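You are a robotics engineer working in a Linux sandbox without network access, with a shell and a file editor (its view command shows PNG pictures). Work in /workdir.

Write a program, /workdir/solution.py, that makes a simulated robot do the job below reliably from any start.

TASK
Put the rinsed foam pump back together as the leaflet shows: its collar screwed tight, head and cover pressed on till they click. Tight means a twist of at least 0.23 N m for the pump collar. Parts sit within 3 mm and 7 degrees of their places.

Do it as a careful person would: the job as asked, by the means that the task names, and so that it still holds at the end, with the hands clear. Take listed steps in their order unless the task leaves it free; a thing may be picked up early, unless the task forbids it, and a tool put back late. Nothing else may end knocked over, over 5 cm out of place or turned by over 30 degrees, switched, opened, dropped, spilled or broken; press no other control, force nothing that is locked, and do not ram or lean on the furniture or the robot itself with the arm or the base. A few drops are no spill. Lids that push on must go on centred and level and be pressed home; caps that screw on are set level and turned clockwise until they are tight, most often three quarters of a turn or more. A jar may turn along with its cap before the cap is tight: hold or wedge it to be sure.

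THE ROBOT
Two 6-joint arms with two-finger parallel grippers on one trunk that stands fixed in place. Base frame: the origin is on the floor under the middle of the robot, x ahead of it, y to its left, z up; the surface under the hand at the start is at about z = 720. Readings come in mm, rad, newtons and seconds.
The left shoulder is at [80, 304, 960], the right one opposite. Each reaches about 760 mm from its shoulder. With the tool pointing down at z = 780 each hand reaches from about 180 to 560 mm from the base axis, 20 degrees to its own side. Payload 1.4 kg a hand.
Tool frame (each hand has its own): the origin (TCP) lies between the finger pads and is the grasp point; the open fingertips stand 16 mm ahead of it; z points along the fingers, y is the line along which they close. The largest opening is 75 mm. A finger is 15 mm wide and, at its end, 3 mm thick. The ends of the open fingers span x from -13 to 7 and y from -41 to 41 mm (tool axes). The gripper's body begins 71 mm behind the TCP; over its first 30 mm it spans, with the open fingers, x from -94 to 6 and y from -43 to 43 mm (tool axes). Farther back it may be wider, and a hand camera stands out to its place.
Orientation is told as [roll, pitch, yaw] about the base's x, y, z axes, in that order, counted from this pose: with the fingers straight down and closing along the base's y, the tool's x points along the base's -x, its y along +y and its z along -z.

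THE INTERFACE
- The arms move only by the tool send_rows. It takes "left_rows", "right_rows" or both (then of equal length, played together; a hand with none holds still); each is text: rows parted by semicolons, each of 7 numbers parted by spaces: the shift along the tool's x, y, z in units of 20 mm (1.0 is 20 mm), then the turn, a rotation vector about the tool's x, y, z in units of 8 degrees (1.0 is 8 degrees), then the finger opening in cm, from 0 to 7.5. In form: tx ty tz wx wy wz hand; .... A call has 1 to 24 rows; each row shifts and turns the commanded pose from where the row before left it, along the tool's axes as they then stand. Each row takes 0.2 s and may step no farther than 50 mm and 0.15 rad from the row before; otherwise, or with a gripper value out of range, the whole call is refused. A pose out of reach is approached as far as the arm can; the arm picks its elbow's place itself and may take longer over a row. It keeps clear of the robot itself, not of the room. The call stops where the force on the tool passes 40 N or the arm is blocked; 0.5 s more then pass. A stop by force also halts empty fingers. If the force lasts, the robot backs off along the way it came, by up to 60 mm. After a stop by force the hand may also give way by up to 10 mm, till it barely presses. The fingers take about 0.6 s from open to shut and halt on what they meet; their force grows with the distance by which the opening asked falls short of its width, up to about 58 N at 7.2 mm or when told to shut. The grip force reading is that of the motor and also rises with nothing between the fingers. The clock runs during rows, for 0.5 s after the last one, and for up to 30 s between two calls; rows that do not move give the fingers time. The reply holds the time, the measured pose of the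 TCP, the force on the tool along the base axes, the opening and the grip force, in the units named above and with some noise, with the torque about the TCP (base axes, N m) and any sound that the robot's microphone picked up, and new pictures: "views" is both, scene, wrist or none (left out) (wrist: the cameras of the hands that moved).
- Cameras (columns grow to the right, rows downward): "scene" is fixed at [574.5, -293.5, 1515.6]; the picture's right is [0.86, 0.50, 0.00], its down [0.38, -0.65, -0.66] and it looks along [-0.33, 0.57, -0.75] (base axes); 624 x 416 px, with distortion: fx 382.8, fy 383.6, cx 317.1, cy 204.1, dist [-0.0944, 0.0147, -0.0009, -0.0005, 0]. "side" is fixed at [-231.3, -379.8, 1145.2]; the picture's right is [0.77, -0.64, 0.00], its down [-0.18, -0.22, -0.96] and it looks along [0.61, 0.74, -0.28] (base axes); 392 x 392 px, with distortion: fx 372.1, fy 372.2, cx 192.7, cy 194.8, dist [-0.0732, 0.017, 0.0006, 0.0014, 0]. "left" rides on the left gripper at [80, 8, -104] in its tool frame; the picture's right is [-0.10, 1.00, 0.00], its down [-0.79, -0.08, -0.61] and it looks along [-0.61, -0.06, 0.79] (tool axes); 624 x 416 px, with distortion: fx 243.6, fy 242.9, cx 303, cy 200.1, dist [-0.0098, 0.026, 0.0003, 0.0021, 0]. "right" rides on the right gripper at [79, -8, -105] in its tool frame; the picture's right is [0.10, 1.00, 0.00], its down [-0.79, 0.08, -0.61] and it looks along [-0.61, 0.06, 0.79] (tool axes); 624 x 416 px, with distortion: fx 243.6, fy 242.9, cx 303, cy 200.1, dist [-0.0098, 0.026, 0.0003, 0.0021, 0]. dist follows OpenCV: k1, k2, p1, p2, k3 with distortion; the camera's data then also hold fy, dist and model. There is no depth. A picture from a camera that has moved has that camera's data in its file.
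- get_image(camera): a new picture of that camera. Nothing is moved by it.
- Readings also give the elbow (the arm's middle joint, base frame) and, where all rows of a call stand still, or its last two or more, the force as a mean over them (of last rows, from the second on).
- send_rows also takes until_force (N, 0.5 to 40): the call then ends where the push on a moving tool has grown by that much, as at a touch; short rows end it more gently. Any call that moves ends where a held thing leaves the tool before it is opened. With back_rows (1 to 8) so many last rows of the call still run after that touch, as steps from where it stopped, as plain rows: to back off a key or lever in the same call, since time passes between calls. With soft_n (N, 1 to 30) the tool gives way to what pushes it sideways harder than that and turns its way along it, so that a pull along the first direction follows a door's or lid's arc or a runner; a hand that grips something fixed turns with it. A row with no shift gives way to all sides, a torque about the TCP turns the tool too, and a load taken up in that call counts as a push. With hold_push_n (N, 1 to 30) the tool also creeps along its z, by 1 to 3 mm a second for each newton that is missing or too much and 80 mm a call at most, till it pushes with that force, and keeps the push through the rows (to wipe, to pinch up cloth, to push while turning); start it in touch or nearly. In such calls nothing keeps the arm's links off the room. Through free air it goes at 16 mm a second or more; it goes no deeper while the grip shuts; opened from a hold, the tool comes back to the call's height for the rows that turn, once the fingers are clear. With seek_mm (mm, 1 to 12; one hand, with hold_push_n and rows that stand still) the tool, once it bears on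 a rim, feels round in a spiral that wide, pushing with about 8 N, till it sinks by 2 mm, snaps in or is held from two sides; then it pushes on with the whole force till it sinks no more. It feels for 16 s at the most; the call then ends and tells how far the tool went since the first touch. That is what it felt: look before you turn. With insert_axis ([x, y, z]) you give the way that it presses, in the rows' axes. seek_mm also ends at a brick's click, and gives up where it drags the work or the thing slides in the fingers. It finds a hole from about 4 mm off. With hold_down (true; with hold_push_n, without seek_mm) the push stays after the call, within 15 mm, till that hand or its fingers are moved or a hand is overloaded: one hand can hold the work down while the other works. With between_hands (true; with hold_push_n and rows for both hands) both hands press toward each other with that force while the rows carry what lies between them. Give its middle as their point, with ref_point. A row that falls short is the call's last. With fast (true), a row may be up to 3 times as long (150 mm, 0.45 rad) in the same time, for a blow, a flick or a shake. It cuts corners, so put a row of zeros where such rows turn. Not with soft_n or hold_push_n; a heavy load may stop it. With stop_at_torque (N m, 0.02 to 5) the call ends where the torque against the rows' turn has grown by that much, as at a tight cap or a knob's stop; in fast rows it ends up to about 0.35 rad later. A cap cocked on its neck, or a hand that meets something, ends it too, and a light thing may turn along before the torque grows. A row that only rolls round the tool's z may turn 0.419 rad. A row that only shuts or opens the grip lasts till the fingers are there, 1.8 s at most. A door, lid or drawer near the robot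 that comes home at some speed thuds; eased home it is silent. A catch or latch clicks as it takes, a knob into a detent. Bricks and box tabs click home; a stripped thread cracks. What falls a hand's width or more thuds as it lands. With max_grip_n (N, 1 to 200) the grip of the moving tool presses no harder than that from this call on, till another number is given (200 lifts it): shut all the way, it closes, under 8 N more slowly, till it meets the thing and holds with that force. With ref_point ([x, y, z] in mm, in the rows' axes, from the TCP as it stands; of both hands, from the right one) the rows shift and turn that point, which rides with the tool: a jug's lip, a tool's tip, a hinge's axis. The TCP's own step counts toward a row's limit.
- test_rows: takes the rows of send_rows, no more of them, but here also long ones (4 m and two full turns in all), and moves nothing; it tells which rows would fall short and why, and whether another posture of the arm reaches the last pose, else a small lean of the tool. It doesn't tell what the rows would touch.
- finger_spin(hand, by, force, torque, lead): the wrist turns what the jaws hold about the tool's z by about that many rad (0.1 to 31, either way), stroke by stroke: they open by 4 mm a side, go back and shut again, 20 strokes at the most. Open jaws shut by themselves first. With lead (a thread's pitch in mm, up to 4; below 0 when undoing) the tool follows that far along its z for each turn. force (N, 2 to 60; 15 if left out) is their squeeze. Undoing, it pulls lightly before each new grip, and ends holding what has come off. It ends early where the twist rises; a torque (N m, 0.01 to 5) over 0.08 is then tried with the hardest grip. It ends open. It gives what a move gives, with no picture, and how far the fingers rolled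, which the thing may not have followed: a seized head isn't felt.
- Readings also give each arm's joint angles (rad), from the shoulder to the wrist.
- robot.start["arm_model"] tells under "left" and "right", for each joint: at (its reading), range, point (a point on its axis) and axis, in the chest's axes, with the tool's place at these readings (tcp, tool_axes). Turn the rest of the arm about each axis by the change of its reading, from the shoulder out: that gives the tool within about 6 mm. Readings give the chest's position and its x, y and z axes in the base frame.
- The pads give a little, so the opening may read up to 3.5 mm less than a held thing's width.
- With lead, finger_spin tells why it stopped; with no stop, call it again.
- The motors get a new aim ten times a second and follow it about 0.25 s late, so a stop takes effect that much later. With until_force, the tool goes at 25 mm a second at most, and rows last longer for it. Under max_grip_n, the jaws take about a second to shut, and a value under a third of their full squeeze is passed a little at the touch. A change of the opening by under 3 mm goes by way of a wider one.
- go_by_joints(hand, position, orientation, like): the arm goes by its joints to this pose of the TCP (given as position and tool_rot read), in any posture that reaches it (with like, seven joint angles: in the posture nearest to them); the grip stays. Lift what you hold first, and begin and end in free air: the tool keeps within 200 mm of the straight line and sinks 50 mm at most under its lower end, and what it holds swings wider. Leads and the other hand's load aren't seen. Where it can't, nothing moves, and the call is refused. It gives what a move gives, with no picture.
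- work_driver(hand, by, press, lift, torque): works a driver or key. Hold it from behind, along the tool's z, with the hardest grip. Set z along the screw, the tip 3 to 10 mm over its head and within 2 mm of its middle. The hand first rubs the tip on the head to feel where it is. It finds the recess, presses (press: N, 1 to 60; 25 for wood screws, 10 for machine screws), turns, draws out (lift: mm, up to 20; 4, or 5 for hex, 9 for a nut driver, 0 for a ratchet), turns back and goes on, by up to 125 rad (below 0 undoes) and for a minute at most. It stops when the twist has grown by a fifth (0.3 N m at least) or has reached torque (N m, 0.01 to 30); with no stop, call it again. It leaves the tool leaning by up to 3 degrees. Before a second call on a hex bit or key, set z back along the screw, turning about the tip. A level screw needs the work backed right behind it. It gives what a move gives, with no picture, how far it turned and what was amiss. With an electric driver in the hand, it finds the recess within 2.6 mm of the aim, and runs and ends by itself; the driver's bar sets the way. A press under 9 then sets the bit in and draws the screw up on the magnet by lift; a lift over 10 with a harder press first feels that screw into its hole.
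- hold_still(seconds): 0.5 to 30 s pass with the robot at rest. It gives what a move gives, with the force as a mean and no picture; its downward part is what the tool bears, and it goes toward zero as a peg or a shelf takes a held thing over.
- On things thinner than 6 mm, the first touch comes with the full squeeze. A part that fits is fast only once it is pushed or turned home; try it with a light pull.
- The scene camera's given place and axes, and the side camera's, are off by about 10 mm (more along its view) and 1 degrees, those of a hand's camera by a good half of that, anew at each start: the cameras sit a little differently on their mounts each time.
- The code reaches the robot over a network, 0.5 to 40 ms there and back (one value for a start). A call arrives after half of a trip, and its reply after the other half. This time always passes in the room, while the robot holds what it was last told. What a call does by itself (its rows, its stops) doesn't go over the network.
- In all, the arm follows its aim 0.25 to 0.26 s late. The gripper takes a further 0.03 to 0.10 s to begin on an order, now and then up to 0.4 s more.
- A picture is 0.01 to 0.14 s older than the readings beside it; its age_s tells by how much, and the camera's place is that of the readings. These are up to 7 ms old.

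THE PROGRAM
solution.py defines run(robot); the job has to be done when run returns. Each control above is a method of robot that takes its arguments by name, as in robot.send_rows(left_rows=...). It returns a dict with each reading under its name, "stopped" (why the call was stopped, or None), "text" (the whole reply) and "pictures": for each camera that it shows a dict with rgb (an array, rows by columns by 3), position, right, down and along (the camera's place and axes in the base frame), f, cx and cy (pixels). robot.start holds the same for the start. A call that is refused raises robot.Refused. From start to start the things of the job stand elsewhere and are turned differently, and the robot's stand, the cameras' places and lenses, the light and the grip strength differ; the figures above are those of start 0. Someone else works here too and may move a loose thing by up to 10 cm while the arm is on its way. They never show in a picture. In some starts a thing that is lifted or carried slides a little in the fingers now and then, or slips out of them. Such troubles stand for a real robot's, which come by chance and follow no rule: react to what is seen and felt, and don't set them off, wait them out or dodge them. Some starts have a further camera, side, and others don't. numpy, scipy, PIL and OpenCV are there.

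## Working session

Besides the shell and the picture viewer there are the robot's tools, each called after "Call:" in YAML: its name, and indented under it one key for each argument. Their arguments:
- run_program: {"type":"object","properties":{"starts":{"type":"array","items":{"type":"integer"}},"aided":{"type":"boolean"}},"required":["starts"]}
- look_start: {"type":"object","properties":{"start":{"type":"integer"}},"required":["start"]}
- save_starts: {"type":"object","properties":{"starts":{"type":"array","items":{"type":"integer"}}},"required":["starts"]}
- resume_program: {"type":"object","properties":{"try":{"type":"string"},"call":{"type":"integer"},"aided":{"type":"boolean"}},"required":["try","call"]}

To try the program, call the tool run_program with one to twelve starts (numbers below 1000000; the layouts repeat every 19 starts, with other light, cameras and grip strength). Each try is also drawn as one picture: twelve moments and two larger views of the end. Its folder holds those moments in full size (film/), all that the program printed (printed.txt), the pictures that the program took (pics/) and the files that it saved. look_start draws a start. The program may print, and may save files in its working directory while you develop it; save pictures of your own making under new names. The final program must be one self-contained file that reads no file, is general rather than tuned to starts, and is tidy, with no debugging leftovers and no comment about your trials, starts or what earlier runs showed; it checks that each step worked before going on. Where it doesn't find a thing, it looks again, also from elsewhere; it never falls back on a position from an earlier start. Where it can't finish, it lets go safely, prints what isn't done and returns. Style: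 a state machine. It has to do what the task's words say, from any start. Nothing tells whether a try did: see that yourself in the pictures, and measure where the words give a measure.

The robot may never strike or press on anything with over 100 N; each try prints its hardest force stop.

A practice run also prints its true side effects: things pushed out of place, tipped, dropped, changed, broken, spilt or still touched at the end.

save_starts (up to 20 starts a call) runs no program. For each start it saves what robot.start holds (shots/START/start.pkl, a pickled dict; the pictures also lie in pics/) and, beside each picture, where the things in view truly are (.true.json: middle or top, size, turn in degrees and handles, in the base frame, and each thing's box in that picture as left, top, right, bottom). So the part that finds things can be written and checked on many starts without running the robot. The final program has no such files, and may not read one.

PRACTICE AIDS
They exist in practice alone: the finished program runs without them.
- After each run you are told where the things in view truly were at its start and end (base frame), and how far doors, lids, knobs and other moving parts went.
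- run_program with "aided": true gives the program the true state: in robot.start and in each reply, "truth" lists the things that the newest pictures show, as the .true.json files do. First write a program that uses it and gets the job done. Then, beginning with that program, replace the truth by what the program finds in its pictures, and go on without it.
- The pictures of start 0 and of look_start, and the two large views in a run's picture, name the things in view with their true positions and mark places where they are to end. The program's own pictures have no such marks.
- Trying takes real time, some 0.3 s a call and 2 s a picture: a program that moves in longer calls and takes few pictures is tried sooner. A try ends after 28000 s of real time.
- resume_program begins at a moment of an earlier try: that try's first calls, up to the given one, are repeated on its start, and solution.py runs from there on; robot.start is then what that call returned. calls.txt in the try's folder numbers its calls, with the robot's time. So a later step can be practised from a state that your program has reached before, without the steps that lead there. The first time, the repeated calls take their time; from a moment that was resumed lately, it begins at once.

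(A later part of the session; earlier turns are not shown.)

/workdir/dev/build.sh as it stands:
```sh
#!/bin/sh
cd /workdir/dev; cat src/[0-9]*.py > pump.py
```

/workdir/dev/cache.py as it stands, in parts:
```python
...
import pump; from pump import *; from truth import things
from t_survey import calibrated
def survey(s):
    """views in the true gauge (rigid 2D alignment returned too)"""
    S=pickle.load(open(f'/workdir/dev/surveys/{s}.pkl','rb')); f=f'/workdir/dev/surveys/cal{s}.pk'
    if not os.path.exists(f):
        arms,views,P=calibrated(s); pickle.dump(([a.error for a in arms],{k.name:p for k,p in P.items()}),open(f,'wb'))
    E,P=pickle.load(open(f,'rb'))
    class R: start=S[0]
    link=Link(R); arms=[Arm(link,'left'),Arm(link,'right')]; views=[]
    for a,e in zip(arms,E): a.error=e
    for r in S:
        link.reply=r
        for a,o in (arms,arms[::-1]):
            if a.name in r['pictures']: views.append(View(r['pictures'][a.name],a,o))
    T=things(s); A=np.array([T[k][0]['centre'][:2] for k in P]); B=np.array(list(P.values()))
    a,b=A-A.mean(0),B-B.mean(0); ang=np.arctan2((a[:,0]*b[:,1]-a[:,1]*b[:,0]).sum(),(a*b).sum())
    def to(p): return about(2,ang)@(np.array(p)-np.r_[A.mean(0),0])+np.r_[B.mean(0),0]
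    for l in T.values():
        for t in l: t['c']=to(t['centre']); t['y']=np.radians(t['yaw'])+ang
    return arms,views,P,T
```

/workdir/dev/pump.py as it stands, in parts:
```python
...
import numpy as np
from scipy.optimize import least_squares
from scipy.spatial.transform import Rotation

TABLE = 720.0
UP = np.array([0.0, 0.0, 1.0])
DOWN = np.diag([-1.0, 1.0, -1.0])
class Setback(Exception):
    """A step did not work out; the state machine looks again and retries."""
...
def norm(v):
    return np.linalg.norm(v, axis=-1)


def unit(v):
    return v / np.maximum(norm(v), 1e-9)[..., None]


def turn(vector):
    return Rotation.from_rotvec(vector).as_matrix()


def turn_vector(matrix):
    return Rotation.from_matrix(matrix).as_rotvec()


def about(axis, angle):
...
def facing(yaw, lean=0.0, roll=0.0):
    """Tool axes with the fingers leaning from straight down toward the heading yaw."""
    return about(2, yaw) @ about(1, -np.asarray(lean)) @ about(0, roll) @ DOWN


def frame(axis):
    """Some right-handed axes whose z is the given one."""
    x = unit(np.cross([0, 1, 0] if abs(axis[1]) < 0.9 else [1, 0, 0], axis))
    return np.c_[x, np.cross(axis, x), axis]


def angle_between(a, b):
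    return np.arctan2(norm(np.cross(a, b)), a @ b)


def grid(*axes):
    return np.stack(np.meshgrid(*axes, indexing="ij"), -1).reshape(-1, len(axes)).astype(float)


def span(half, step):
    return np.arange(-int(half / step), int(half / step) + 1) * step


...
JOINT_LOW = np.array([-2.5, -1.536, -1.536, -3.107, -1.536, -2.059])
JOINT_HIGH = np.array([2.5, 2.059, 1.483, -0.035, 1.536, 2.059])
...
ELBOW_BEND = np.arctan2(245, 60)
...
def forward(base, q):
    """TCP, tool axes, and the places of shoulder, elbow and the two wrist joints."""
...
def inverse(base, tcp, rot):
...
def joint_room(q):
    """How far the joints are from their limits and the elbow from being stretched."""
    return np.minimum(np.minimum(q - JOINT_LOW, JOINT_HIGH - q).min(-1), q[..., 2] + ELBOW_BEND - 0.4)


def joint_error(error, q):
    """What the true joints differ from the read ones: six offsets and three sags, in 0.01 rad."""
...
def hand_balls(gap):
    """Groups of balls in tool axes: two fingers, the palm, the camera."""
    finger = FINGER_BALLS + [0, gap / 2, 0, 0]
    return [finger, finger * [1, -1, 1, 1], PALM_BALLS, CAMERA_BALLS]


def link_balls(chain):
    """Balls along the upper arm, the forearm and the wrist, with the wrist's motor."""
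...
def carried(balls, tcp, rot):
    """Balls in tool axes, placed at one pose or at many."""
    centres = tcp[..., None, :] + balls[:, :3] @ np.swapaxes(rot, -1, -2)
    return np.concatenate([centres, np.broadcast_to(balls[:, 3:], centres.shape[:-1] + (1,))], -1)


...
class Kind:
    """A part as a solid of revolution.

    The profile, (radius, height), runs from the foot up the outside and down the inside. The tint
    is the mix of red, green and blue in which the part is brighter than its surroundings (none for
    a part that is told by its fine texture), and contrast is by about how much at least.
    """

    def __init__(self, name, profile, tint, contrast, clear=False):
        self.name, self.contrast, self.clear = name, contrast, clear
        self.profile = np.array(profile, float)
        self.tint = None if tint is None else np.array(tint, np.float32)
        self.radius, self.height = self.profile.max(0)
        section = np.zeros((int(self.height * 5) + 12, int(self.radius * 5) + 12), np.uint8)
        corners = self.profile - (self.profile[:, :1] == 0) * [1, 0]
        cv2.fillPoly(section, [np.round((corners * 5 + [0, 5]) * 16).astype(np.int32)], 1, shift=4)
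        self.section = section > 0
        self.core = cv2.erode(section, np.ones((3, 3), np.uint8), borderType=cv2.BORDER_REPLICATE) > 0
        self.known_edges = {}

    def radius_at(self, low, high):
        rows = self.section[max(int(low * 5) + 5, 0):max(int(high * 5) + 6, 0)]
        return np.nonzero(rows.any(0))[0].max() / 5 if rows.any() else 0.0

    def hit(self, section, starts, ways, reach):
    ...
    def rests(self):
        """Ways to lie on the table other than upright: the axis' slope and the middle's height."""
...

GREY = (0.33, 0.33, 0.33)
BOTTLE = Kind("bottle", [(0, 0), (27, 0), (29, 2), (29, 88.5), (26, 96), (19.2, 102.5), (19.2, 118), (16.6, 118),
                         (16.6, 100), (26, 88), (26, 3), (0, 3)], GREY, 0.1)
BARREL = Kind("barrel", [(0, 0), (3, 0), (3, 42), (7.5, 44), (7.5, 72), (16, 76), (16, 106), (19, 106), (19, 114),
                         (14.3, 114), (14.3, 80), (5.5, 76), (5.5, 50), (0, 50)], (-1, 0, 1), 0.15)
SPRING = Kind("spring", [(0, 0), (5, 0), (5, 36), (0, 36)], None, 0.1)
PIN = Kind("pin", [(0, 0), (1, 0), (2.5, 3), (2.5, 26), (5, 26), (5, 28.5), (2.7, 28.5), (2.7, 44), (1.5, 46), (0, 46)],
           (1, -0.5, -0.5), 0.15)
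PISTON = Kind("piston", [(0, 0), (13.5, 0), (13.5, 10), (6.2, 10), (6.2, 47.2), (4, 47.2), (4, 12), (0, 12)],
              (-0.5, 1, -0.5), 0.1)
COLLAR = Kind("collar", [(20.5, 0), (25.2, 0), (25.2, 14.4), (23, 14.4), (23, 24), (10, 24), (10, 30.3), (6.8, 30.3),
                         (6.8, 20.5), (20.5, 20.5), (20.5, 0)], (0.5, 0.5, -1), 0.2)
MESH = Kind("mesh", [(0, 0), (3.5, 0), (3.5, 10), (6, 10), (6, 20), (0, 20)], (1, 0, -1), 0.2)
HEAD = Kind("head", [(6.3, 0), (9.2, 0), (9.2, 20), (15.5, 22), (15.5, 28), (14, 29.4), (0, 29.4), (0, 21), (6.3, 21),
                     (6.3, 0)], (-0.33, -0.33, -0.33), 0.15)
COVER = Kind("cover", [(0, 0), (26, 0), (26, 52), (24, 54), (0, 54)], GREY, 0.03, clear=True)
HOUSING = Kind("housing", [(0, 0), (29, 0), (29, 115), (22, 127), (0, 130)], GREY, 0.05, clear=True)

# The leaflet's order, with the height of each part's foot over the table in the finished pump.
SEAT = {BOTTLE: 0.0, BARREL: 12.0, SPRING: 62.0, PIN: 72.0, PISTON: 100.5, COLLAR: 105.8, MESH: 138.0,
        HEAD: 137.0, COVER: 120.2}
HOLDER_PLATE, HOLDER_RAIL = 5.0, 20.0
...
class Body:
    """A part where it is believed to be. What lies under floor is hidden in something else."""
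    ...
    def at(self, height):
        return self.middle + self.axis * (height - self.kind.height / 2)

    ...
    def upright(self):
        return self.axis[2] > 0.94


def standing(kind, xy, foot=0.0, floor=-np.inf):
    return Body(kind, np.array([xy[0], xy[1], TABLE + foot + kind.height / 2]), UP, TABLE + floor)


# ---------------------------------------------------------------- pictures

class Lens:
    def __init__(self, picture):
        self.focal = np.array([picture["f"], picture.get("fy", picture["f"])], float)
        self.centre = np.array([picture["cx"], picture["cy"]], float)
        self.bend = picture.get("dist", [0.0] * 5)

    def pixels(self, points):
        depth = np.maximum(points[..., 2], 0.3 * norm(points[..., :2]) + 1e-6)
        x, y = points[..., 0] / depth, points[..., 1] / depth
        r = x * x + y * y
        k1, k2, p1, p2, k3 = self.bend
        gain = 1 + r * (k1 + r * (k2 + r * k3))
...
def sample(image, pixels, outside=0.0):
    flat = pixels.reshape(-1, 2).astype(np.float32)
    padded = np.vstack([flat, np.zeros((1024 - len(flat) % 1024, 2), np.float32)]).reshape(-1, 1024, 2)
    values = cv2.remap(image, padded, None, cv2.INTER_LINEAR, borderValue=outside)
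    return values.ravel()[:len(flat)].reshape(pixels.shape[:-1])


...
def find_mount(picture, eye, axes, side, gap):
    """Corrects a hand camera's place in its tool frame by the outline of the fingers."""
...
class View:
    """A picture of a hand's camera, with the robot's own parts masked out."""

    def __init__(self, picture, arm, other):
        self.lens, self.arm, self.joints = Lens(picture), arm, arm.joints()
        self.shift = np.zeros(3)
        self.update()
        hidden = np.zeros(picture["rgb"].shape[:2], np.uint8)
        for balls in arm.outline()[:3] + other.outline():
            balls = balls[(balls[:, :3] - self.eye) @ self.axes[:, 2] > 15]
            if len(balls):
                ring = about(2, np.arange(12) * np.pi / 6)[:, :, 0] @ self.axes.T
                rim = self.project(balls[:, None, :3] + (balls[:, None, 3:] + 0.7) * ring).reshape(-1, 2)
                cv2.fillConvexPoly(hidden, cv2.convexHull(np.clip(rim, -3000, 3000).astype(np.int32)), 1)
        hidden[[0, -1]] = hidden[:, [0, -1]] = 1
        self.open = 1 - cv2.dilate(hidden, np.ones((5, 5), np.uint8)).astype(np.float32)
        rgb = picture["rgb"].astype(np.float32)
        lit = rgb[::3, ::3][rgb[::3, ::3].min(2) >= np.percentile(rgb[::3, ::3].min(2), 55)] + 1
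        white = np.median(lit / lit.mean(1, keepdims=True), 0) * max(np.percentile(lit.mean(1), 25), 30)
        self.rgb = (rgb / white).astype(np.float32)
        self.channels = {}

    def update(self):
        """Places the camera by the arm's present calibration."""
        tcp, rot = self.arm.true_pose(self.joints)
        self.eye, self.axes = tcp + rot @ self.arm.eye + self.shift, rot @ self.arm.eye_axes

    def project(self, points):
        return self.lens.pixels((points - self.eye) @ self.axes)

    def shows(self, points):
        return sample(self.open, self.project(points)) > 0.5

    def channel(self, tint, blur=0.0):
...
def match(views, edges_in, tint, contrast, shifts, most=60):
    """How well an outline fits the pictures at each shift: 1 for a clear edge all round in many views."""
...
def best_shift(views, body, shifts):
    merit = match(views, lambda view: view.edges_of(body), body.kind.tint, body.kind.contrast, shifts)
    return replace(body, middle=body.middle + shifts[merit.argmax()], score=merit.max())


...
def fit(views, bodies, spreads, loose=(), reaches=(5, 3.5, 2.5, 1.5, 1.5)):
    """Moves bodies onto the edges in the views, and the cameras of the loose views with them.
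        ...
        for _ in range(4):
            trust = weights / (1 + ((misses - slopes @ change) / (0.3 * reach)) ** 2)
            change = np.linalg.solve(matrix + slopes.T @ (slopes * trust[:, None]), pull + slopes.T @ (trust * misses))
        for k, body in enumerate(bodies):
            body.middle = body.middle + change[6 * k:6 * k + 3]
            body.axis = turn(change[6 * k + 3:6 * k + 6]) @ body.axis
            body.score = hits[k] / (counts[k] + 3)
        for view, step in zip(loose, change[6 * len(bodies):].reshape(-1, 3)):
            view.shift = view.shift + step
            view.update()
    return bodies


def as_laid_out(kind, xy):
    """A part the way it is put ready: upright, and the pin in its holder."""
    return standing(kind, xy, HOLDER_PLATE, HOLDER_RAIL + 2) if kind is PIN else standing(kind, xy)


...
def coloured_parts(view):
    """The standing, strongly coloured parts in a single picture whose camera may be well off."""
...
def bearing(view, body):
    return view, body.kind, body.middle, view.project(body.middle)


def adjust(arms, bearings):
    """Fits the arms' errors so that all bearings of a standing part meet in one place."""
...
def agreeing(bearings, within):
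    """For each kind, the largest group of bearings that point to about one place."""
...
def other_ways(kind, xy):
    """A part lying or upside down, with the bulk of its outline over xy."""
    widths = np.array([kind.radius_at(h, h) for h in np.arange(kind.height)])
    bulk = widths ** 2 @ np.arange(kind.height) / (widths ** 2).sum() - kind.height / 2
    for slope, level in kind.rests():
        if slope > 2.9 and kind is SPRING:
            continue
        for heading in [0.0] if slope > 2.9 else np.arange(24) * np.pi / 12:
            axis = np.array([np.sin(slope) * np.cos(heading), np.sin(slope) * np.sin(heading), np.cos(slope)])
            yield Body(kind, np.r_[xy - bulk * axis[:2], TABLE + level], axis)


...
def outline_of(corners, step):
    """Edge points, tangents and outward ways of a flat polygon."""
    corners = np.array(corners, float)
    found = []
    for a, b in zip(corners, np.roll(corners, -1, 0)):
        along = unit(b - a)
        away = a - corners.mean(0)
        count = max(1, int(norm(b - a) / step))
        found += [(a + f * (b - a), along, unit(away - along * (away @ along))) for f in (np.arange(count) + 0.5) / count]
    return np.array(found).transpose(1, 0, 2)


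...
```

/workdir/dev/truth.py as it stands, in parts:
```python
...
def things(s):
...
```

```bash
cd /workdir/dev/src; python3 - <<'E'
import re
s=open('1_geometry.py').read()
s=s.replace("from scipy.optimize import least_squares\n","from scipy.optimize import least_squares\nfrom scipy.spatial.distance import cdist\n")
s=s.replace('''    return np.linalg.norm(v, axis=-1)
''','''    return np.sqrt(np.einsum("...i,...i", v, v))
''')
s=s.replace('''    """Some right-handed axes whose z is the given one."""
    x = unit(np.cross([0, 1, 0] if abs(axis[1]) < 0.9 else [1, 0, 0], axis))
    return np.c_[x, np.cross(axis, x), axis]
''','''    """Right-handed axes whose z is the given one; y is level, and the base's y where z is about plumb."""
    x = unit(np.cross([0, 1, 0] if abs(axis[2]) > 0.94 else np.cross(UP, axis), axis))
    return np.c_[x, np.cross(axis, x), axis]
''')
s=s.replace('''def grid(*axes):''','''def swing_onto(a, b):
    """The shortest rotation that takes the direction a to b."""
    return turn(unit(np.cross(a, b)) * angle_between(a, b))


def circle(count):
    return np.arange(count) * 2 * np.pi / count


def grid(*axes):''')
s=s.replace('''    return np.minimum(np.minimum(q - JOINT_LOW, JOINT_HIGH - q).min(-1), q[..., 2] + ELBOW_BEND - 0.4)''','''    return np.minimum(np.minimum(q - JOINT_LOW, JOINT_HIGH - q).min(-1), q[..., 2] + ELBOW_BEND - 0.45)''')
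open('1_geometry.py','w').write(s)

s=open('2_parts.py').read()
s=s.replace('''    a part that is told by its fine texture), and contrast is by about how much at least.
    """

    def __init__(self, name, profile, tint, contrast, clear=False):
        self.name, self.contrast, self.clear = name, contrast, clear
''','''    a part that is told by its fine texture), and contrast is by about how much at least. The part is
    held at the height pinch over its foot, with squeeze newtons.
    """

    def __init__(self, name, profile, tint, contrast, pinch=0.0, squeeze=0.0, clear=False):
        self.name, self.contrast, self.pinch, self.squeeze, self.clear = name, contrast, pinch, squeeze, clear
''')
s=s.replace('''        self.known_edges = {}

    def radius_at(self, low, high):
        rows = self.section[max(int(low * 5) + 5, 0):max(int(high * 5) + 6, 0)]
        return np.nonzero(rows.any(0))[0].max() / 5 if rows.any() else 0.0
''','''        self.field = cv2.distanceTransform(1 - np.pad(section, ((150, 150), (0, 150))), cv2.DIST_L2, 0) / 5
        self.width = 2 * self.radius_at(pinch - 3, pinch + 3)
        self.known_edges = {}

    def radius_at(self, low, high):
        rows = self.section[max(int(low * 5) + 5, 0):max(int(high * 5) + 6, 0)]
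        return np.nonzero(rows.any(0))[0].max() / 5 if rows.any() else 0.0

    def distance(self, radial, height):
        cell = np.stack([height * 5 + 155, radial * 5], -1)
        inside = np.clip(cell, 0, np.array(self.field.shape) - 1)
        row, column = np.moveaxis(np.round(inside).astype(int), -1, 0)
        return np.hypot(self.field[row, column], norm(cell - inside) / 5)
''')
a=s.index('GREY = '); b=s.index("# The leaflet's order")
s=s[:a]+'''GREY = (0.33, 0.33, 0.33)
BOTTLE = Kind("bottle", [(0, 0), (27, 0), (29, 2), (29, 88.5), (26, 96), (19.2, 102.5), (19.2, 118), (16.6, 118),
                         (16.6, 100), (26, 88), (26, 3), (0, 3)], GREY, 0.1, pinch=111, squeeze=30)
BARREL = Kind("barrel", [(0, 0), (3, 0), (3, 42), (7.5, 44), (7.5, 72), (16, 76), (16, 106), (19, 106), (19, 114),
                         (14.3, 114), (14.3, 80), (5.5, 76), (5.5, 50), (0, 50)], (-1, 0, 1), 0.15, pinch=110, squeeze=35)
SPRING = Kind("spring", [(0, 0), (5, 0), (5, 36), (0, 36)], None, 0.1, pinch=32, squeeze=10)
PIN = Kind("pin", [(0, 0), (1, 0), (2.5, 3), (2.5, 26), (5, 26), (5, 28.5), (2.7, 28.5), (2.7, 44), (1.5, 46), (0, 46)],
           (1, -0.5, -0.5), 0.15, pinch=40, squeeze=12)
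PISTON = Kind("piston", [(0, 0), (13.5, 0), (13.5, 10), (6.2, 10), (6.2, 47.2), (4, 47.2), (4, 12), (0, 12)],
              (-0.5, 1, -0.5), 0.1, pinch=38, squeeze=35)
COLLAR = Kind("collar", [(20.5, 0), (25.2, 0), (25.2, 14.4), (23, 14.4), (23, 24), (10, 24), (10, 30.3), (6.8, 30.3),
                         (6.8, 20.5), (20.5, 20.5), (20.5, 0)], (0.5, 0.5, -1), 0.2, pinch=9.5, squeeze=35)
MESH = Kind("mesh", [(0, 0), (3.5, 0), (3.5, 10), (6, 10), (6, 20), (0, 20)], (1, 0, -1), 0.2, pinch=18, squeeze=20)
HEAD = Kind("head", [(6.3, 0), (9.2, 0), (9.2, 20), (15.5, 22), (15.5, 28), (14, 29.4), (0, 29.4), (0, 21), (6.3, 21),
                     (6.3, 0)], (-0.33, -0.33, -0.33), 0.15, pinch=23, squeeze=35)
COVER = Kind("cover", [(0, 0), (26, 0), (26, 52), (24, 54), (0, 54)], GREY, 0.03, pinch=33, squeeze=35, clear=True)
HOUSING = Kind("housing", [(0, 0), (29, 0), (29, 115), (22, 127), (0, 130)], (-1, 0, 1), 0.06, clear=True)

'''+s[b:]
s=s.replace('''        return self.axis[2] > 0.94

''','''        return self.axis[2] > 0.94

    def moved(self, shift, rot=np.eye(3)):
        return Body(self.kind, shift + rot @ self.middle, rot @ self.axis, score=self.score)

    def distance(self, points):
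        offset = points - self.at(0)
        height = offset @ self.axis
        return self.kind.distance(norm(offset - height[..., None] * self.axis), height)

    def balls(self):
        """Small balls that trace the part's skin from inside."""
        found = []
        for height in np.linspace(2, self.kind.height - 2, 2 + int(self.kind.height / 12)):
            radius = self.kind.radius_at(height - 2, height + 2)
            ring = about(2, circle(8 if radius > 8 else 1))[:, :, 0] @ frame(self.axis).T * (radius - 2) * (radius > 8)
            found += [np.r_[self.at(height) + spoke, 2.0] for spoke in ring]
        return np.array(found)

''')
open('2_parts.py','w').write(s)

s=open('3_vision.py').read()
a=s.index('    def __init__(self, picture, arm, other):'); b=s.index('    def project(self, points):')
s=s[:a]+'''    def __init__(self, picture, arm):
        self.lens, self.arm, self.joints = Lens(picture), arm, arm.joints()
        rgb = picture["rgb"].astype(np.float32)
        lit = rgb[::3, ::3][rgb[::3, ::3].min(2) >= np.percentile(rgb[::3, ::3].min(2), 55)] + 1
        white = np.median(lit / lit.mean(1, keepdims=True), 0) * max(np.percentile(lit.mean(1), 25), 30)
        self.rgb = (rgb / white).astype(np.float32)
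        self.channels = {}
        self.place(np.zeros(3))
        self.mask()

    def place(self, shift):
        """Places the camera by the arm's present calibration, and by shift beyond that."""
        tcp, rot = self.arm.true_pose(self.joints)
        self.shift, self.eye, self.axes = shift, tcp + rot @ self.arm.eye + shift, rot @ self.arm.eye_axes

    def mask(self):
        hidden = np.zeros(self.rgb.shape[:2], np.uint8)
        ring = about(2, circle(12))[:, :, 0] @ self.axes.T
        for balls in [own + np.r_[self.shift, 0] for own in self.arm.outline()[:3]] + self.arm.other.outline():
            balls = balls[(balls[:, :3] - self.eye) @ self.axes[:, 2] > 15]
            if len(balls):
                rim = self.project(balls[:, None, :3] + (balls[:, None, 3:] + 0.7) * ring).reshape(-1, 2)
                cv2.fillConvexPoly(hidden, cv2.convexHull(np.clip(rim, -3000, 3000).astype(np.int32)), 1)
        hidden[[0, -1]] = hidden[:, [0, -1]] = 1
        self.open = 1 - cv2.dilate(hidden, np.ones((5, 5), np.uint8)).astype(np.float32)

'''+s[b:]
s=s.replace('''            view.shift = view.shift + step
            view.update()
''','''            view.place(view.shift + step)
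''')
open('3_vision.py','w').write(s)
E
git mv 2>/dev/null; mv 4_scene.py 4_room.py; rm 6_arm.py
cat > 4_room.py <<'E'
# ---------------------------------------------------------------- the room

def block(origin, axes, low, high):
    low, high = np.array(low, float), np.array(high, float)
    return origin + axes @ (low + high) / 2, axes, (high - low) / 2


class Room:
    """The parts on the table, and named lists of boxes for all else that the arms must keep clear of."""

    def __init__(self, chest):
        self.parts = {}
        self.blocks = {"mount": [block(chest, np.eye(3), (-300, -430, -400), (150, 430, -75))]}

    def distance(self, points, without=()):
        flat = points.reshape(-1, 3)
        nearest = np.full(len(flat), 200.0) if "table" in without else flat[:, 2] - TABLE
        for name, blocks in self.blocks.items():
            for middle, axes, half in blocks if name not in without else ():
                out = np.abs((flat - middle) @ axes) - half
                nearest = np.minimum(nearest, norm(np.maximum(out, 0)) + np.minimum(out.max(1), 0))
        for kind, body in self.parts.items():
            if kind not in without:
                near = norm(flat - body.middle) < 170
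                nearest[near] = np.minimum(nearest[near], body.distance(flat[near]))
        return nearest.reshape(points.shape[:-1])

    def in_sight(self, eyes, points, without=()):
        """Whether nothing known stands between eyes and points."""
        way = eyes - points
        reach = np.minimum(np.arange(12, 200, 5.0), norm(way)[..., None])
        lines = np.broadcast_to(points, way.shape)[..., None, :] + reach[..., None] * unit(way)[..., None, :]
        return self.distance(lines, (*without, "table")).min(-1) > 1

    def has_room_for(self, body):
        """Whether a part could be there without being inside something else."""
        core = np.array([body.at(h * body.kind.height) for h in (0.35, 0.6, 0.85)])
        core[:, 2] = np.maximum(core[:, 2], TABLE + HOLDER_PLATE + 4)
        solid = [np.min(norm(core[:, :2] - other.middle[:2])) < other.kind.radius
                 for other in self.parts.values() if other.kind is not body.kind and abs(other.axis[2]) > 0.94]
        return not any(solid) and self.distance(core, (body.kind, "table")).min() > 0.4 * body.kind.radius


WORK_AREA = (160, -190), (630, 530)


def around(xy, reach):
    return np.maximum(xy[:2] - reach, WORK_AREA[0]), np.minimum(xy[:2] + reach, WORK_AREA[1])


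def spots(views, kind, region):
    """Places on the table where most views show a patch like the part, the likeliest first."""
    (x0, y0), (x1, y1) = region
    xs, ys = np.arange(x0, x1, 3.0), np.arange(y0, y1, 3.0)
    points = grid(xs, ys, [TABLE + min(kind.radius, kind.height / 2) + 3]).reshape(len(xs), len(ys), 3)
    total, weight = 0.0, 0.5
    for view in views:
        pixels = view.project(points)
        seen = sample(view.open, pixels) * np.minimum(1, 300 / norm(points - view.eye)).astype(np.float32) ** 2
        image = sample(view.channel(kind.tint, 1.0), pixels) * seen
        fine, wide = (cv2.GaussianBlur(image, (0, 0), s) / (cv2.GaussianBlur(seen, (0, 0), s) + 1e-3)
                      for s in (kind.radius / 8, 4 + kind.radius / 2.5))
        total, weight = total + seen * np.tanh((fine - wide) / (2 * kind.contrast)), weight + seen
    merit = cv2.GaussianBlur(total / weight, (0, 0), kind.radius / 6)
    while merit.max() > 0:
        xy = points.reshape(-1, 3)[merit.argmax(), :2]
        merit[norm(points[..., :2] - xy) < 12 + kind.radius / 2] = -1
        yield xy


def other_ways(kind, xy):
    """A part lying or upside down, with the bulk of its outline over xy."""
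    heights = np.arange(kind.height)
    areas = np.array([kind.radius_at(h, h) for h in heights]) ** 2
    bulk = areas @ heights / areas.sum() - kind.height / 2
    for slope, level in kind.rests():
        for heading in circle(24) if slope < 2.9 else [] if kind is SPRING else [0.0]:
            axis = np.array([np.sin(slope) * np.cos(heading), np.sin(slope) * np.sin(heading), np.cos(slope)])
            yield Body(kind, np.r_[xy - bulk * axis[:2], TABLE + level], axis)


def nearest_views(views, room, body, count=6):
    ends = np.array([body.at(0), body.middle, body.at(body.kind.height)])
    ends[:, 2] = np.maximum(ends[:, 2], TABLE + 8)
    views = [view for view in views if view.shows(ends).any()]
    if not views:
        return views
    clear = room.in_sight(np.array([view.eye for view in views])[:, None], ends, (body.kind,))
    shown = (clear & [view.shows(ends) for view in views]).sum(1)
    order = np.argsort([norm(view.eye - body.middle) for view in views] - 150 * shown)
    return [views[k] for k in order[:count] if shown[k]]


def refine(views, body):
    """A rough find, fitted to the views and scored anew."""
    spread = (6, 6, 0.7, 0.004) if abs(body.axis[2]) > 0.99 else (6, 6, 2.5, 0.15)
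    body, = fit(views, [body], [spread], reaches=(3.5, 2.5, 1.5, 1.5))
    return best_shift(views, body, np.zeros((1, 3)))


def standing_ways(room, kind, xy):
    """A part upright at xy: on the table, and where the holder is near, on that too."""
    on_holder = room.distance(np.r_[xy, TABLE], (*SEAT, "table", "mount", "leaflet", "housings", "wall")) < 12
    if kind is PIN:
        return [as_laid_out(kind, xy)]
    return [standing(kind, xy)] + [standing(kind, xy, HOLDER_PLATE)] * bool(on_holder)


def search(views, room, kind, region, count=10):
    """The best find of a part in a region of the table, or None."""
    found, places = [], []
    for xy in spots(views, kind, region):
        if len(places) < count and (kind is PIN or room.has_room_for(standing(kind, xy))):
            places.append((xy, nearest_views(views, room, standing(kind, xy))))
    shifts = grid(span(18, 2), span(18, 2), [0])
    for xy, near in places if kind is not BARREL else ():
        found += [best_shift(near, body, shifts) for body in standing_ways(room, kind, xy)]
    found = [body for body in found if kind is PIN or room.has_room_for(body)]
    if max((body.score for body in found), default=0) < 0.7:
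        shifts = grid(span(15, 2.5), span(15, 2.5), [0])
        for xy, near in places[:4]:
            best = max((best_shift(near[:4], body, shifts) for body in other_ways(kind, xy)), key=lambda b: b.score)
            found += [best] * bool(room.has_room_for(best))
    found = [refine(nearest_views(views, room, body), body) for body in sorted(found, key=lambda b: -b.score)[:4]]
    best = max(found, key=lambda body: body.score + 0.06 * body.upright, default=None)
    return best if best and best.score > LEAST_SCORE.get(kind, 0.5) else None


LEAST_SCORE = {BOTTLE: 0.35, SPRING: 0.6}


def outline_of(corners, step):
    """Edge points, tangents and outward ways of a flat polygon."""
    corners = np.array(corners, float)
    found = []
    for a, b in zip(corners, np.roll(corners, -1, 0)):
        along = unit(b - a)
        away = a - corners.mean(0)
        count = max(1, int(norm(b - a) / step))
        found += [(a + f * (b - a), along, unit(away - along * (away @ along))) for f in (np.arange(count) + 0.5) / count]
    return np.array(found).transpose(1, 0, 2)


def best_placing(views, outlines, placings, shifts):
    """Origin and axes at which outlines, each with its tint, fit the views best."""
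    best = -np.inf, None, None
    for origin, axes in placings:
        merit = 0
        for edges, tint in outlines:
            placed = edges @ axes.T + np.array([origin, np.zeros(3), np.zeros(3)])[:, None]
            merit = merit + match(views, lambda _: placed, tint, 0.15, shifts, most=40)
        if merit.max() > best[0]:
            best = merit.max(), origin + shifts[merit.argmax()], axes
    return best[1:]


def find_holder(views, pin):
    """The holder's plate, its rail with the pin in the middle, and the cage at its end."""
    views = sorted(views, key=lambda view: norm(view.eye - pin.middle))[:7]
    outlines = [(outline_of([(-71, -30, 5), (158, -30, 5), (158, 30, 5), (-71, 30, 5)], 10), GREY),
                (outline_of([(91, -22, 84), (149, -22, 84), (149, 22, 84), (91, 22, 84)], 8), GREY)]
    origin = np.r_[pin.middle[:2], TABLE]
    _, axes = best_placing(views, outlines, [(origin, about(2, a)) for a in circle(150)], grid([-2, 2], [-2, 2], [0]))
    _, axes = best_placing(views, outlines, [(origin, axes @ about(2, a)) for a in span(0.04, 0.008)], np.zeros((1, 3)))
    return [block(origin, axes, low, high) for low, high in (
        ((-71, -30, -9), (158, 30, HOLDER_PLATE)), ((-65, -12, 0), (69, 12, HOLDER_RAIL)),
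        ((91, -22, 0), (96, 22, 84)), ((144, -22, 0), (149, 22, 84)), ((91, -22, 78), (149, 22, 84)),
        ((91, -22, 0), (149, 22, 12)))]


def find_leaflet(views):
    """The leaflet on its stand, found by the yellow disc on it and then by its edges."""
    slope = about(1, -1.1)
    middle = slope @ [46, -126, 0]
    disc = outline_of(middle + 31 * about(2, circle(30))[:, :, 0] @ slope.T, 20), COLLAR.tint
    sheet = outline_of(np.array([(0, 210, 0), (0, -210, 0), (120, -210, 0), (120, 210, 0)]) @ slope.T, 12), GREY
    places = [(np.r_[xy, TABLE], np.eye(3)) for xy in grid(np.arange(450, 680, 60), np.arange(0, 420, 60))]
    origin, _ = best_placing(views, [disc], places, grid(span(30, 4), span(30, 4), [0]))
    places = [(origin + middle - about(2, a) @ middle, about(2, a)) for a in span(0.15, 0.015)]
    origin, axes = best_placing(views, [disc, sheet], places, grid(span(8, 2), span(8, 2), [0]))
    return [block(origin, axes @ slope, (-5, -214, -150), (302, 214, 4))]


def find_housings(views, collar):
    """The row of tall filter housings on the right, and all that stands beyond it."""
    region = (180, -330), (600, min(-90, collar.middle[1] - 40))
    shifts = grid(span(18, 2), span(18, 2), [0])
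    found = [best_shift(views, standing(HOUSING, xy), shifts) for xy, _ in zip(spots(views, HOUSING, region), range(10))]
    best = max(found, key=lambda body: body.score + 0.002 * body.middle[1])
    edge = best.middle[1] + HOUSING.radius + 6
    return [block(np.zeros(3), np.eye(3), (150, -900, 0), (best.middle[0] + 230, edge, TABLE + HOUSING.height + 4)),
            block(np.zeros(3), np.eye(3), (480, -900, 0), (900, edge - 90, 1100))]


def find_wall(views):
    """The wall on the left, found by the dark gap along the table's edge."""
    ys = np.arange(380, 640, 2.0)
    points = grid(ys, np.arange(240, 460, 8.0), [TABLE])[:, [1, 0, 2]].reshape(len(ys), -1, 3)
    total, weight = 0.0, 1e-3
    for view in views:
        pixels = view.project(points)
        seen = sample(view.open, pixels) * (300 / norm(points - view.eye)) ** 4
        total, weight = total + seen * sample(view.channel(GREY), pixels), weight + seen
    light = total / weight
    dip = np.median(np.minimum(light[:-16], light[16:]) - light[8:-8], 1)
    return [block(np.zeros(3), np.eye(3), (0, ys[8 + dip.argmax()] - 3, 0), (900, 900, 1500))]


E
cat > 5_arm.py <<'E'
# ---------------------------------------------------------------- the arms

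class Link:
    """The robot and its latest reply."""

    def __init__(self, robot):
        self.robot, self.reply, self.snaps = robot, robot.start, 0

    def send(self, **arguments):
        try:
            self.reply = self.robot.send_rows(**arguments)
        except self.robot.Refused as refusal:
            raise Setback(f"a motion was refused: {refusal}") from None
        self.snaps += any(line.startswith("heard") and ("snap" in line or "click" in line)
                          for line in self.reply["text"].splitlines())

    def look(self, *arms):
        self.send(views="wrist", **{arm.name + "_rows": arm.row(np.zeros(3), np.zeros(3)) for arm in arms})
        return [View(self.reply["pictures"][arm.name], arm) for arm in arms]


class Arm:
    """One arm: its readings, its calibration, what it holds (in tool axes) and its motions."""

    def __init__(self, link, room, name):
        self.link, self.room, self.name = link, room, name
        self.side = 1 if name == "left" else -1
        self.base = np.array(link.reply["chest position"]) + [60, 300 * self.side, 0]
        self.other, self.load, self.barred = None, [], []
        self.error = np.zeros(15)
        self.opening = min(75.0, self.gap)
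        picture = link.reply["pictures"][name]
        tcp, rot = self.reading()
        axes = np.array([picture["right"], picture["down"], picture["along"]]).T
        self.eye, self.eye_axes = find_mount(picture, rot.T @ (picture["position"] - tcp), rot.T @ axes,
                                             self.side, self.gap)

    def read(self, what):
        return np.array(self.link.reply[self.name + "_" + what], float)

    @property
    def gap(self):
        return max(float(self.read("finger_gap")), 0.0)

    def reading(self):
        return self.read("position"), Rotation.from_euler("xyz", self.read("tool_rot")).as_matrix() @ DOWN

    def joints(self):
        return inverse(self.base, *self.reading())

    def true_pose(self, q, error=None):
        error = self.error if error is None else error
        tcp, rot, _ = forward(self.base, q + joint_error(error, q))
        return tcp + error[9:12] + rot @ error[12:], rot

    def pose(self):
        return self.true_pose(self.joints())

    def solve(self, tcp, rot):
        """The joint readings at which the tool truly has this pose."""
        q = inverse(self.base, tcp - self.error[9:12] - rot @ self.error[12:], rot)
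        return q - joint_error(self.error, q - joint_error(self.error, q))

    def held(self):
        return [body.moved(*self.pose()) for body in self.load]

    def take(self, bodies):
        tcp, rot = self.pose()
        self.load = [body.moved(-rot.T @ tcp, rot.T) for body in bodies]

    def outline(self):
        """The arm as it stands, in groups of balls whose convex hulls cover it."""
        q = self.joints()
        links = link_balls(forward(self.base, q + joint_error(self.error, q))[2])
        return [carried(balls, *self.pose()) for balls in hand_balls(self.gap)] + [links[2:8], links[7:]]

    def balls(self, q, gap=None, load=()):
        """The arm at some joints, as balls with the margin that each piece needs."""
        finger, thumb, palm, camera = hand_balls(self.gap if gap is None else gap)
        hand = np.vstack([finger, thumb, palm + [0, 0, 0, 4], camera + [0, 0, 0, 5]] + [body.balls() for body in load])
        links = link_balls(forward(self.base, q + joint_error(self.error, q))[2]) + [0, 0, 0, 8]
        return np.concatenate([links[..., 2:, :], carried(hand, *self.true_pose(q))], -2)

    def clearance(self, q, gap=None, load=(), without=(), beside=None):
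        """The room left round the arm at each row of joints, and to the balls beside, if given."""
        free = np.full(len(q), -100.0)
        good = joint_room(q) > 0.03
        for barred in self.barred:
            good &= np.abs(q - barred).max(1) > 0.15
        if good.any():
            balls = self.balls(q[good], gap, load)
            space = self.room.distance(balls[..., :3], without)
            if beside is not None:
                apart = (cdist(balls[..., :3].reshape(-1, 3), beside[:, :3]) - beside[:, 3]).min(1)
                space = np.minimum(space, apart.reshape(space.shape))
            free[good] = (space - balls[..., 3]).min(1)
        return free

    def row(self, shift, rotation):
        return " ".join(f"{v:.4f}" for v in (*shift / 20, *np.degrees(rotation) / 8, self.opening / 10))

    def play(self, tcps, rots, **options):
        """Runs through read poses. False where a stop that the options asked for ended it early."""
        tcp, rot = self.reading()
        rows = []
        for next_tcp, next_rot in zip(tcps, rots):
            rows.append(self.row(rot.T @ (next_tcp - tcp), turn_vector(rot.T @ next_rot)))
            tcp, rot = next_tcp, next_rot
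        for first in range(0, len(rows), 24):
            self.link.send(**{self.name + "_rows": ";".join(rows[first:first + 24])}, **options)
            if self.load and not self.holds():
                raise Setback(f"the {self.load[0].kind.name} left the fingers")
            if "out of reach" in self.link.reply["text"]:
                self.barred.append(inverse(self.base, tcp, rot))
                raise Setback(f"the {self.name} arm could not get there")
            if self.link.reply["stopped"]:
                if "until_force" in options or "stop_at_torque" in options:
                    return False
                raise Setback(self.link.reply["stopped"])
        return True

    def holds(self):
        return self.gap > max(0.6 * self.load[0].kind.width - 3, 0.8)

    @staticmethod
    def eased(steps):
        share = np.linspace(0, 1, 2 + int(1.5 * steps))[1:, None]
        return share * share * (3 - 2 * share)

    def line(self, tcp, rot=None, step=20, **options):
        """Goes straight to a pose. Each call also makes up for what the last one fell short."""
        q = self.solve(tcp, self.pose()[1] if rot is None else rot)
        if joint_room(q) < -0.05:
            raise Setback(f"a pose is out of the {self.name} arm's reach")
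        (start, start_rot), (end, end_rot, _) = self.reading(), forward(self.base, q)
        rotation = turn_vector(start_rot.T @ end_rot)
        share = self.eased(max(norm(end - start) / step, norm(rotation) / min(0.13, step / 100)))
        return self.play(start + share * (end - start), start_rot @ turn(share * rotation), **options)

    def settle(self, tcp, rot, within=0.5):
        for _ in range(6):
            if norm(self.pose()[0] - tcp) < within:
                break
            self.line(tcp, rot, step=6)

    def swing(self, goal):
        """Goes to some joints with all of them turning evenly."""
        start = self.joints()
        tcps, rots, _ = forward(self.base, start + np.linspace(0, 1, 21)[:, None] * (goal - start))
        turns = norm(turn_vector(rots[1:] @ rots[:-1].transpose(0, 2, 1)))
        steps = 20 * max(norm(np.diff(tcps, axis=0)).max() / (25 if self.load else 40), turns.max() / 0.14)
        self.play(*forward(self.base, start + self.eased(steps) * (goal - start))[:2])

    def travel(self, tcp, rot):
        """Goes to a pose by the shortest of several ways that keeps clear of everything."""
        start, goal = self.joints(), self.solve(tcp, rot)
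        if np.abs(goal - start).max() < 0.004:
            return
        beside = self.other.balls(self.other.joints(), load=self.other.load)
        ends = np.array([start, goal])
        end_free, end_tcps = self.clearance(ends, None, self.load, (), beside), self.true_pose(ends)[0]

        def cost(a, b):
            way = a + np.linspace(0, 1, 3 + int(np.abs(b - a).max() / 0.05))[:, None] * (b - a)
            tcps = self.true_pose(way)[0]
            wanted = np.minimum(20, (end_free + 0.3 * norm(tcps[:, None] - end_tcps)).min(1) - 1)
            free = self.clearance(way, None, self.load, (), beside)
            return np.abs(b - a).max() + 0.15 + 0.4 * max((wanted - free).max(), 0), (free - np.minimum(wanted, 0)).min()

        firsts, lasts = self.ways_out(start), self.ways_out(goal)
        heads, tails = [cost(start, q) for q in firsts], [cost(q, goal) for q in lasts]
        routes = []
        for (first, head), (last, tail) in product(zip(firsts, heads), zip(lasts, tails)):
            legs = np.array([head, cost(first, last), tail])
            if legs[:, 1].min() > -1:
                routes.append((legs[:, 0].sum(), first, last))
        if not routes:
            self.barred.append(goal)
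            raise Setback(f"the {self.name} arm has no clear way")
        for q in (*min(routes, key=lambda route: route[0])[1:], goal):
            if q is not start and np.abs(q - self.joints()).max() > (0.02 if q is not goal else 0.004):
                self.swing(q)

    def ways_out(self, q):
        """Joints to pass on leaving q: q itself, above it, behind it, and drawn in toward the shoulder."""
        tcp, rot = self.true_pose(q)
        drawn_in = np.array([q[0], -0.15, 0.15, 0.0, 0.0, q[5]])
        back = self.solve(np.array([tcp + 60 * UP, tcp + 140 * UP, tcp - 90 * rot[:, 2] + 30 * UP]), np.array([rot] * 3))
        return [q, *back[joint_room(back) > 0.03], (q + drawn_in) / 2, drawn_in]

    def park(self):
        self.travel(self.base + [200, 20 * self.side, 40], facing(0.1 * self.side))

    def grip(self, opening, squeeze=None):
        self.opening = float(np.clip(opening, 0, 75))
        options = {"max_grip_n": squeeze} if squeeze else {}
        self.link.send(**{self.name + "_rows": self.row(np.zeros(3), np.zeros(3))}, **options)


E
cd ..; sh build.sh
cat > t_survey.py <<'E'
import sys,time,pickle; sys.path.insert(0,'/workdir/dev')
from pump import *; from truth import things
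np.set_printoptions(suppress=True,linewidth=200,precision=1)
def load(s,E=None):
    S=pickle.load(open(f'/workdir/dev/surveys/{s}.pkl','rb'))
    class R: start=S[0]
    link=Link(R); room=Room(np.array(S[0]['chest position'])); arms=[Arm(link,room,'left'),Arm(link,room,'right')]; views=[]
    arms[0].other,arms[1].other=arms[::-1]
    if E is not None:
        for a,e in zip(arms,E): a.error=e
    for r in S:
        link.reply=r
        views+=[View(r['pictures'][a.name],a) for a in arms if a.name in r['pictures']]
    return arms,views
def calibrated(s,log=None):
    arms,views=load(s)
    B=[bearing(v,b) for v in views for b in coloured_parts(v)]; B2=agreeing(B,45)
    P=adjust(arms,B2)
    for v in views: v.place(np.zeros(3))
    return arms,views,P
E
python3 - <<'E'
s=open('/workdir/dev/cache.py').read()
a=s.index("    class R:"); b=s.index("    T=things(s)")
s=s[:a]+"    arms,views=load(s,E)\n"+s[b:]
s=s.replace("import calibrated","import calibrated,load").replace("S=pickle.load(open(f'/workdir/dev/surveys/{s}.pkl','rb')); ","")
open('/workdir/dev/cache.py','w').write(s)
E
cat > t_scene.py <<'E'
from cache import *; import time
np.set_printoptions(suppress=True,linewidth=220,precision=1)
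def mapped(s,say=False):
    arms,views,P,T=survey(s); room=arms[0].room; o=''; t=time.time()
    for k in (PIN,PISTON,COLLAR,MESH): room.parts[k]=as_laid_out(k,P[k.name])
    room.blocks['holder']=find_holder(views,room.parts[PIN]); room.blocks['leaflet']=find_leaflet(views); room.blocks['housings']=find_housings(views,room.parts[COLLAR]); room.blocks['wall']=find_wall(views)
    m,A,h=room.blocks['holder'][0]; o+='hol %.0f'%norm((m-T['holder'][0]['c'])[:2])
    m,A,h=room.blocks['leaflet'][0]; o+=' lea %s'%((m-A[:,0]*148.5+A[:,2]*73)-T['leaflet'][0]['c']+[96,0,0])[:2].round()
    m,A,h=room.blocks['housings'][0]; hy=max(t['c'][1] for t in T['housing']); o+=' hou %.0f'%(m[1]+h[1]-hy-29)
    m,A,h=room.blocks['wall'][0]; o+=' wall %.0f t%.0f'%(m[1]-h[1]-hy,time.time()-t)
    for kind in (BOTTLE,BARREL,HEAD,COVER,SPRING):
        t=time.time(); b=search(views,room,kind,WORK_AREA); tr=T[kind.name][0]
        if b: room.parts[kind]=b
        o+=' | %s %s t%.0f'%(kind.name[:3],'%.2f e%.1f a%.0f'%(b.score,norm(b.middle-tr['c']),np.degrees(np.arccos(min(1,b.axis[2])))-tr['tilt']) if b else 'NONE',time.time()-t)
    if say: print(s,o,flush=True)
    pickle.dump((room.blocks,{k.name:(b.middle,b.axis,b.floor) for k,b in room.parts.items()}),open(f'/workdir/dev/surveys/map{s}.pk','wb'))
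    return arms,views,T
if __name__=='__main__':
  for s in map(int,sys.argv[1:]): mapped(s,True)
E
cat > both.sh <<'E'
#!/bin/sh
cd /workdir/dev; sh build.sh; export OMP_NUM_THREADS=1 OPENBLAS_NUM_THREADS=1
python3 $1 0 1 2 3 4 5 6 7 8 9 > /tmp/a.txt 2>&1 &  python3 $1 10 11 12 13 14 15 16 17 18 > /tmp/b.txt 2>&1; wait; cat /tmp/a.txt /tmp/b.txt
E
sh both.sh t_scene.py
```

```text
0 hol 3 lea [4. 3.] hou -4 wall 685 t6 | bot 0.74 e3.7 a0 t3 | bar 0.84 e1.7 a0 t5 | hea 0.70 e4.1 a0 t5 | cov 0.85 e4.4 a0 t3 | spr 0.79 e1.2 a0 t3
1 hol 3 lea [ 2. -4.] hou 3 wall 685 t6 | bot NONE t7 | bar 0.69 e1.8 a2 t5 | hea 0.74 e2.8 a0 t2 | cov 0.80 e1.1 a0 t3 | spr 0.85 e0.6 a0 t2
2 hol 2 lea [ 3. -2.] hou 2 wall 686 t6 | bot NONE t6 | bar 0.85 e4.0 a2 t4 | hea 0.76 e2.5 a0 t2 | cov 0.63 e1.5 a0 t5 | spr 0.84 e1.0 a0 t3
3 hol 2 lea [ 3. -1.] hou 3 wall 685 t5 | bot NONE t6 | bar 0.84 e1.8 a-1 t4 | hea 0.72 e1.8 a0 t2 | cov 0.80 e1.5 a0 t2 | spr 0.87 e2.0 a0 t2
4 hol 2 lea [2. 0.] hou 6 wall 683 t5 | bot NONE t5 | bar 0.68 e0.6 a1 t5 | hea 0.71 e2.4 a0 t2 | cov 0.83 e2.0 a0 t2 | spr 0.85 e0.3 a0 t2
5 hol 3 lea [3. 0.] hou 1 wall 687 t4 | bot NONE t4 | bar 0.69 e1.2 a-0 t4 | hea 0.72 e1.4 a0 t2 | cov 0.81 e0.8 a0 t2 | spr 0.85 e1.3 a0 t3
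6 hol 3 lea [5. 1.] hou -5 wall 689 t5 | bot 0.83 e3.2 a0 t2 | bar 0.75 e2.8 a0 t4 | hea 0.77 e4.7 a0 t2 | cov 0.81 e1.3 a0 t2 | spr 0.88 e1.5 a0 t2
7 hol 1 lea [2. 2.] hou 4 wall 685 t4 | bot NONE t4 | bar 0.83 e1.0 a1 t3 | hea 0.71 e2.8 a0 t3 | cov 0.75 e1.1 a0 t2 | spr 0.87 e2.4 a0 t2
8 hol 2 lea [ 1. -1.] hou 6 wall 682 t4 | bot NONE t3 | bar 0.81 e1.0 a2 t3 | hea 0.74 e2.7 a0 t1 | cov 0.70 e0.7 a0 t2 | spr 0.68 e1.7 a0 t3
9 hol 2 lea [ 3. -2.] hou 4 wall 684 t5 | bot 0.74 e1.0 a0 t2 | bar 0.71 e1.5 a1 t4 | hea 0.73 e4.9 a0 t2 | cov 0.71 e2.0 a0 t4 | spr 0.82 e1.2 a0 t3
10 hol 2 lea [2. 1.] hou 3 wall 685 t6 | bot NONE t7 | bar 0.83 e1.2 a0 t6 | hea 0.67 e4.3 a0 t5 | cov 0.78 e2.6 a0 t3 | spr 0.81 e3.1 a-9 t5
11 hol 2 lea [3. 6.] hou 4 wall 685 t5 | bot NONE t5 | bar 0.86 e1.7 a-0 t4 | hea 0.73 e2.4 a0 t2 | cov 0.88 e1.6 a0 t2 | spr 0.88 e1.8 a0 t3
12 hol 4 lea [ 7. -4.] hou -5 wall 692 t6 | bot NONE t5 | bar NONE t5 | hea 0.55 e3.2 a0 t4 | cov 0.79 e1.9 a0 t2 | spr 0.84 e3.1 a0 t3
13 hol 1 lea [-0. -0.] hou 6 wall 683 t5 | bot NONE t4 | bar 0.83 e2.7 a-1 t3 | hea 0.78 e3.3 a0 t2 | cov 0.80 e3.2 a0 t2 | spr 0.82 e1.0 a0 t2
14 hol 1 lea [2. 3.] hou -1 wall 688 t5 | bot NONE t5 | bar 0.78 e2.6 a-1 t3 | hea 0.68 e3.4 a0 t4 | cov 0.65 e2.9 a0 t2 | spr NONE t4
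15 hol 2 lea [6. 5.] hou 4 wall 683 t4 | bot NONE t4 | bar 0.84 e2.2 a1 t4 | hea 0.73 e0.6 a0 t2 | cov 0.79 e2.5 a0 t2 | spr 0.89 e1.4 a0 t3
16 hol 2 lea [ 4. -2.] hou 6 wall 685 t5 | bot NONE t4 | bar NONE t4 | hea 0.71 e3.1 a0 t3 | cov 0.66 e0.7 a0 t4 | spr 0.80 e2.1 a0 t2
17 hol 2 lea [ 2. -3.] hou 3 wall 684 t5 | bot NONE t4 | bar 0.81 e1.9 a-0 t3 | hea 0.77 e2.6 a0 t2 | cov 0.78 e1.8 a0 t2 | spr 0.84 e1.9 a0 t2
18 hol 3 lea [ 1. -3.] hou 5 wall 686 t5 | bot NONE t4 | bar 0.74 e3.0 a0 t4 | hea 0.72 e2.8 a0 t2 | cov 0.76 e0.9 a0 t2 | spr 0.86 e1.3 a0 t2
```

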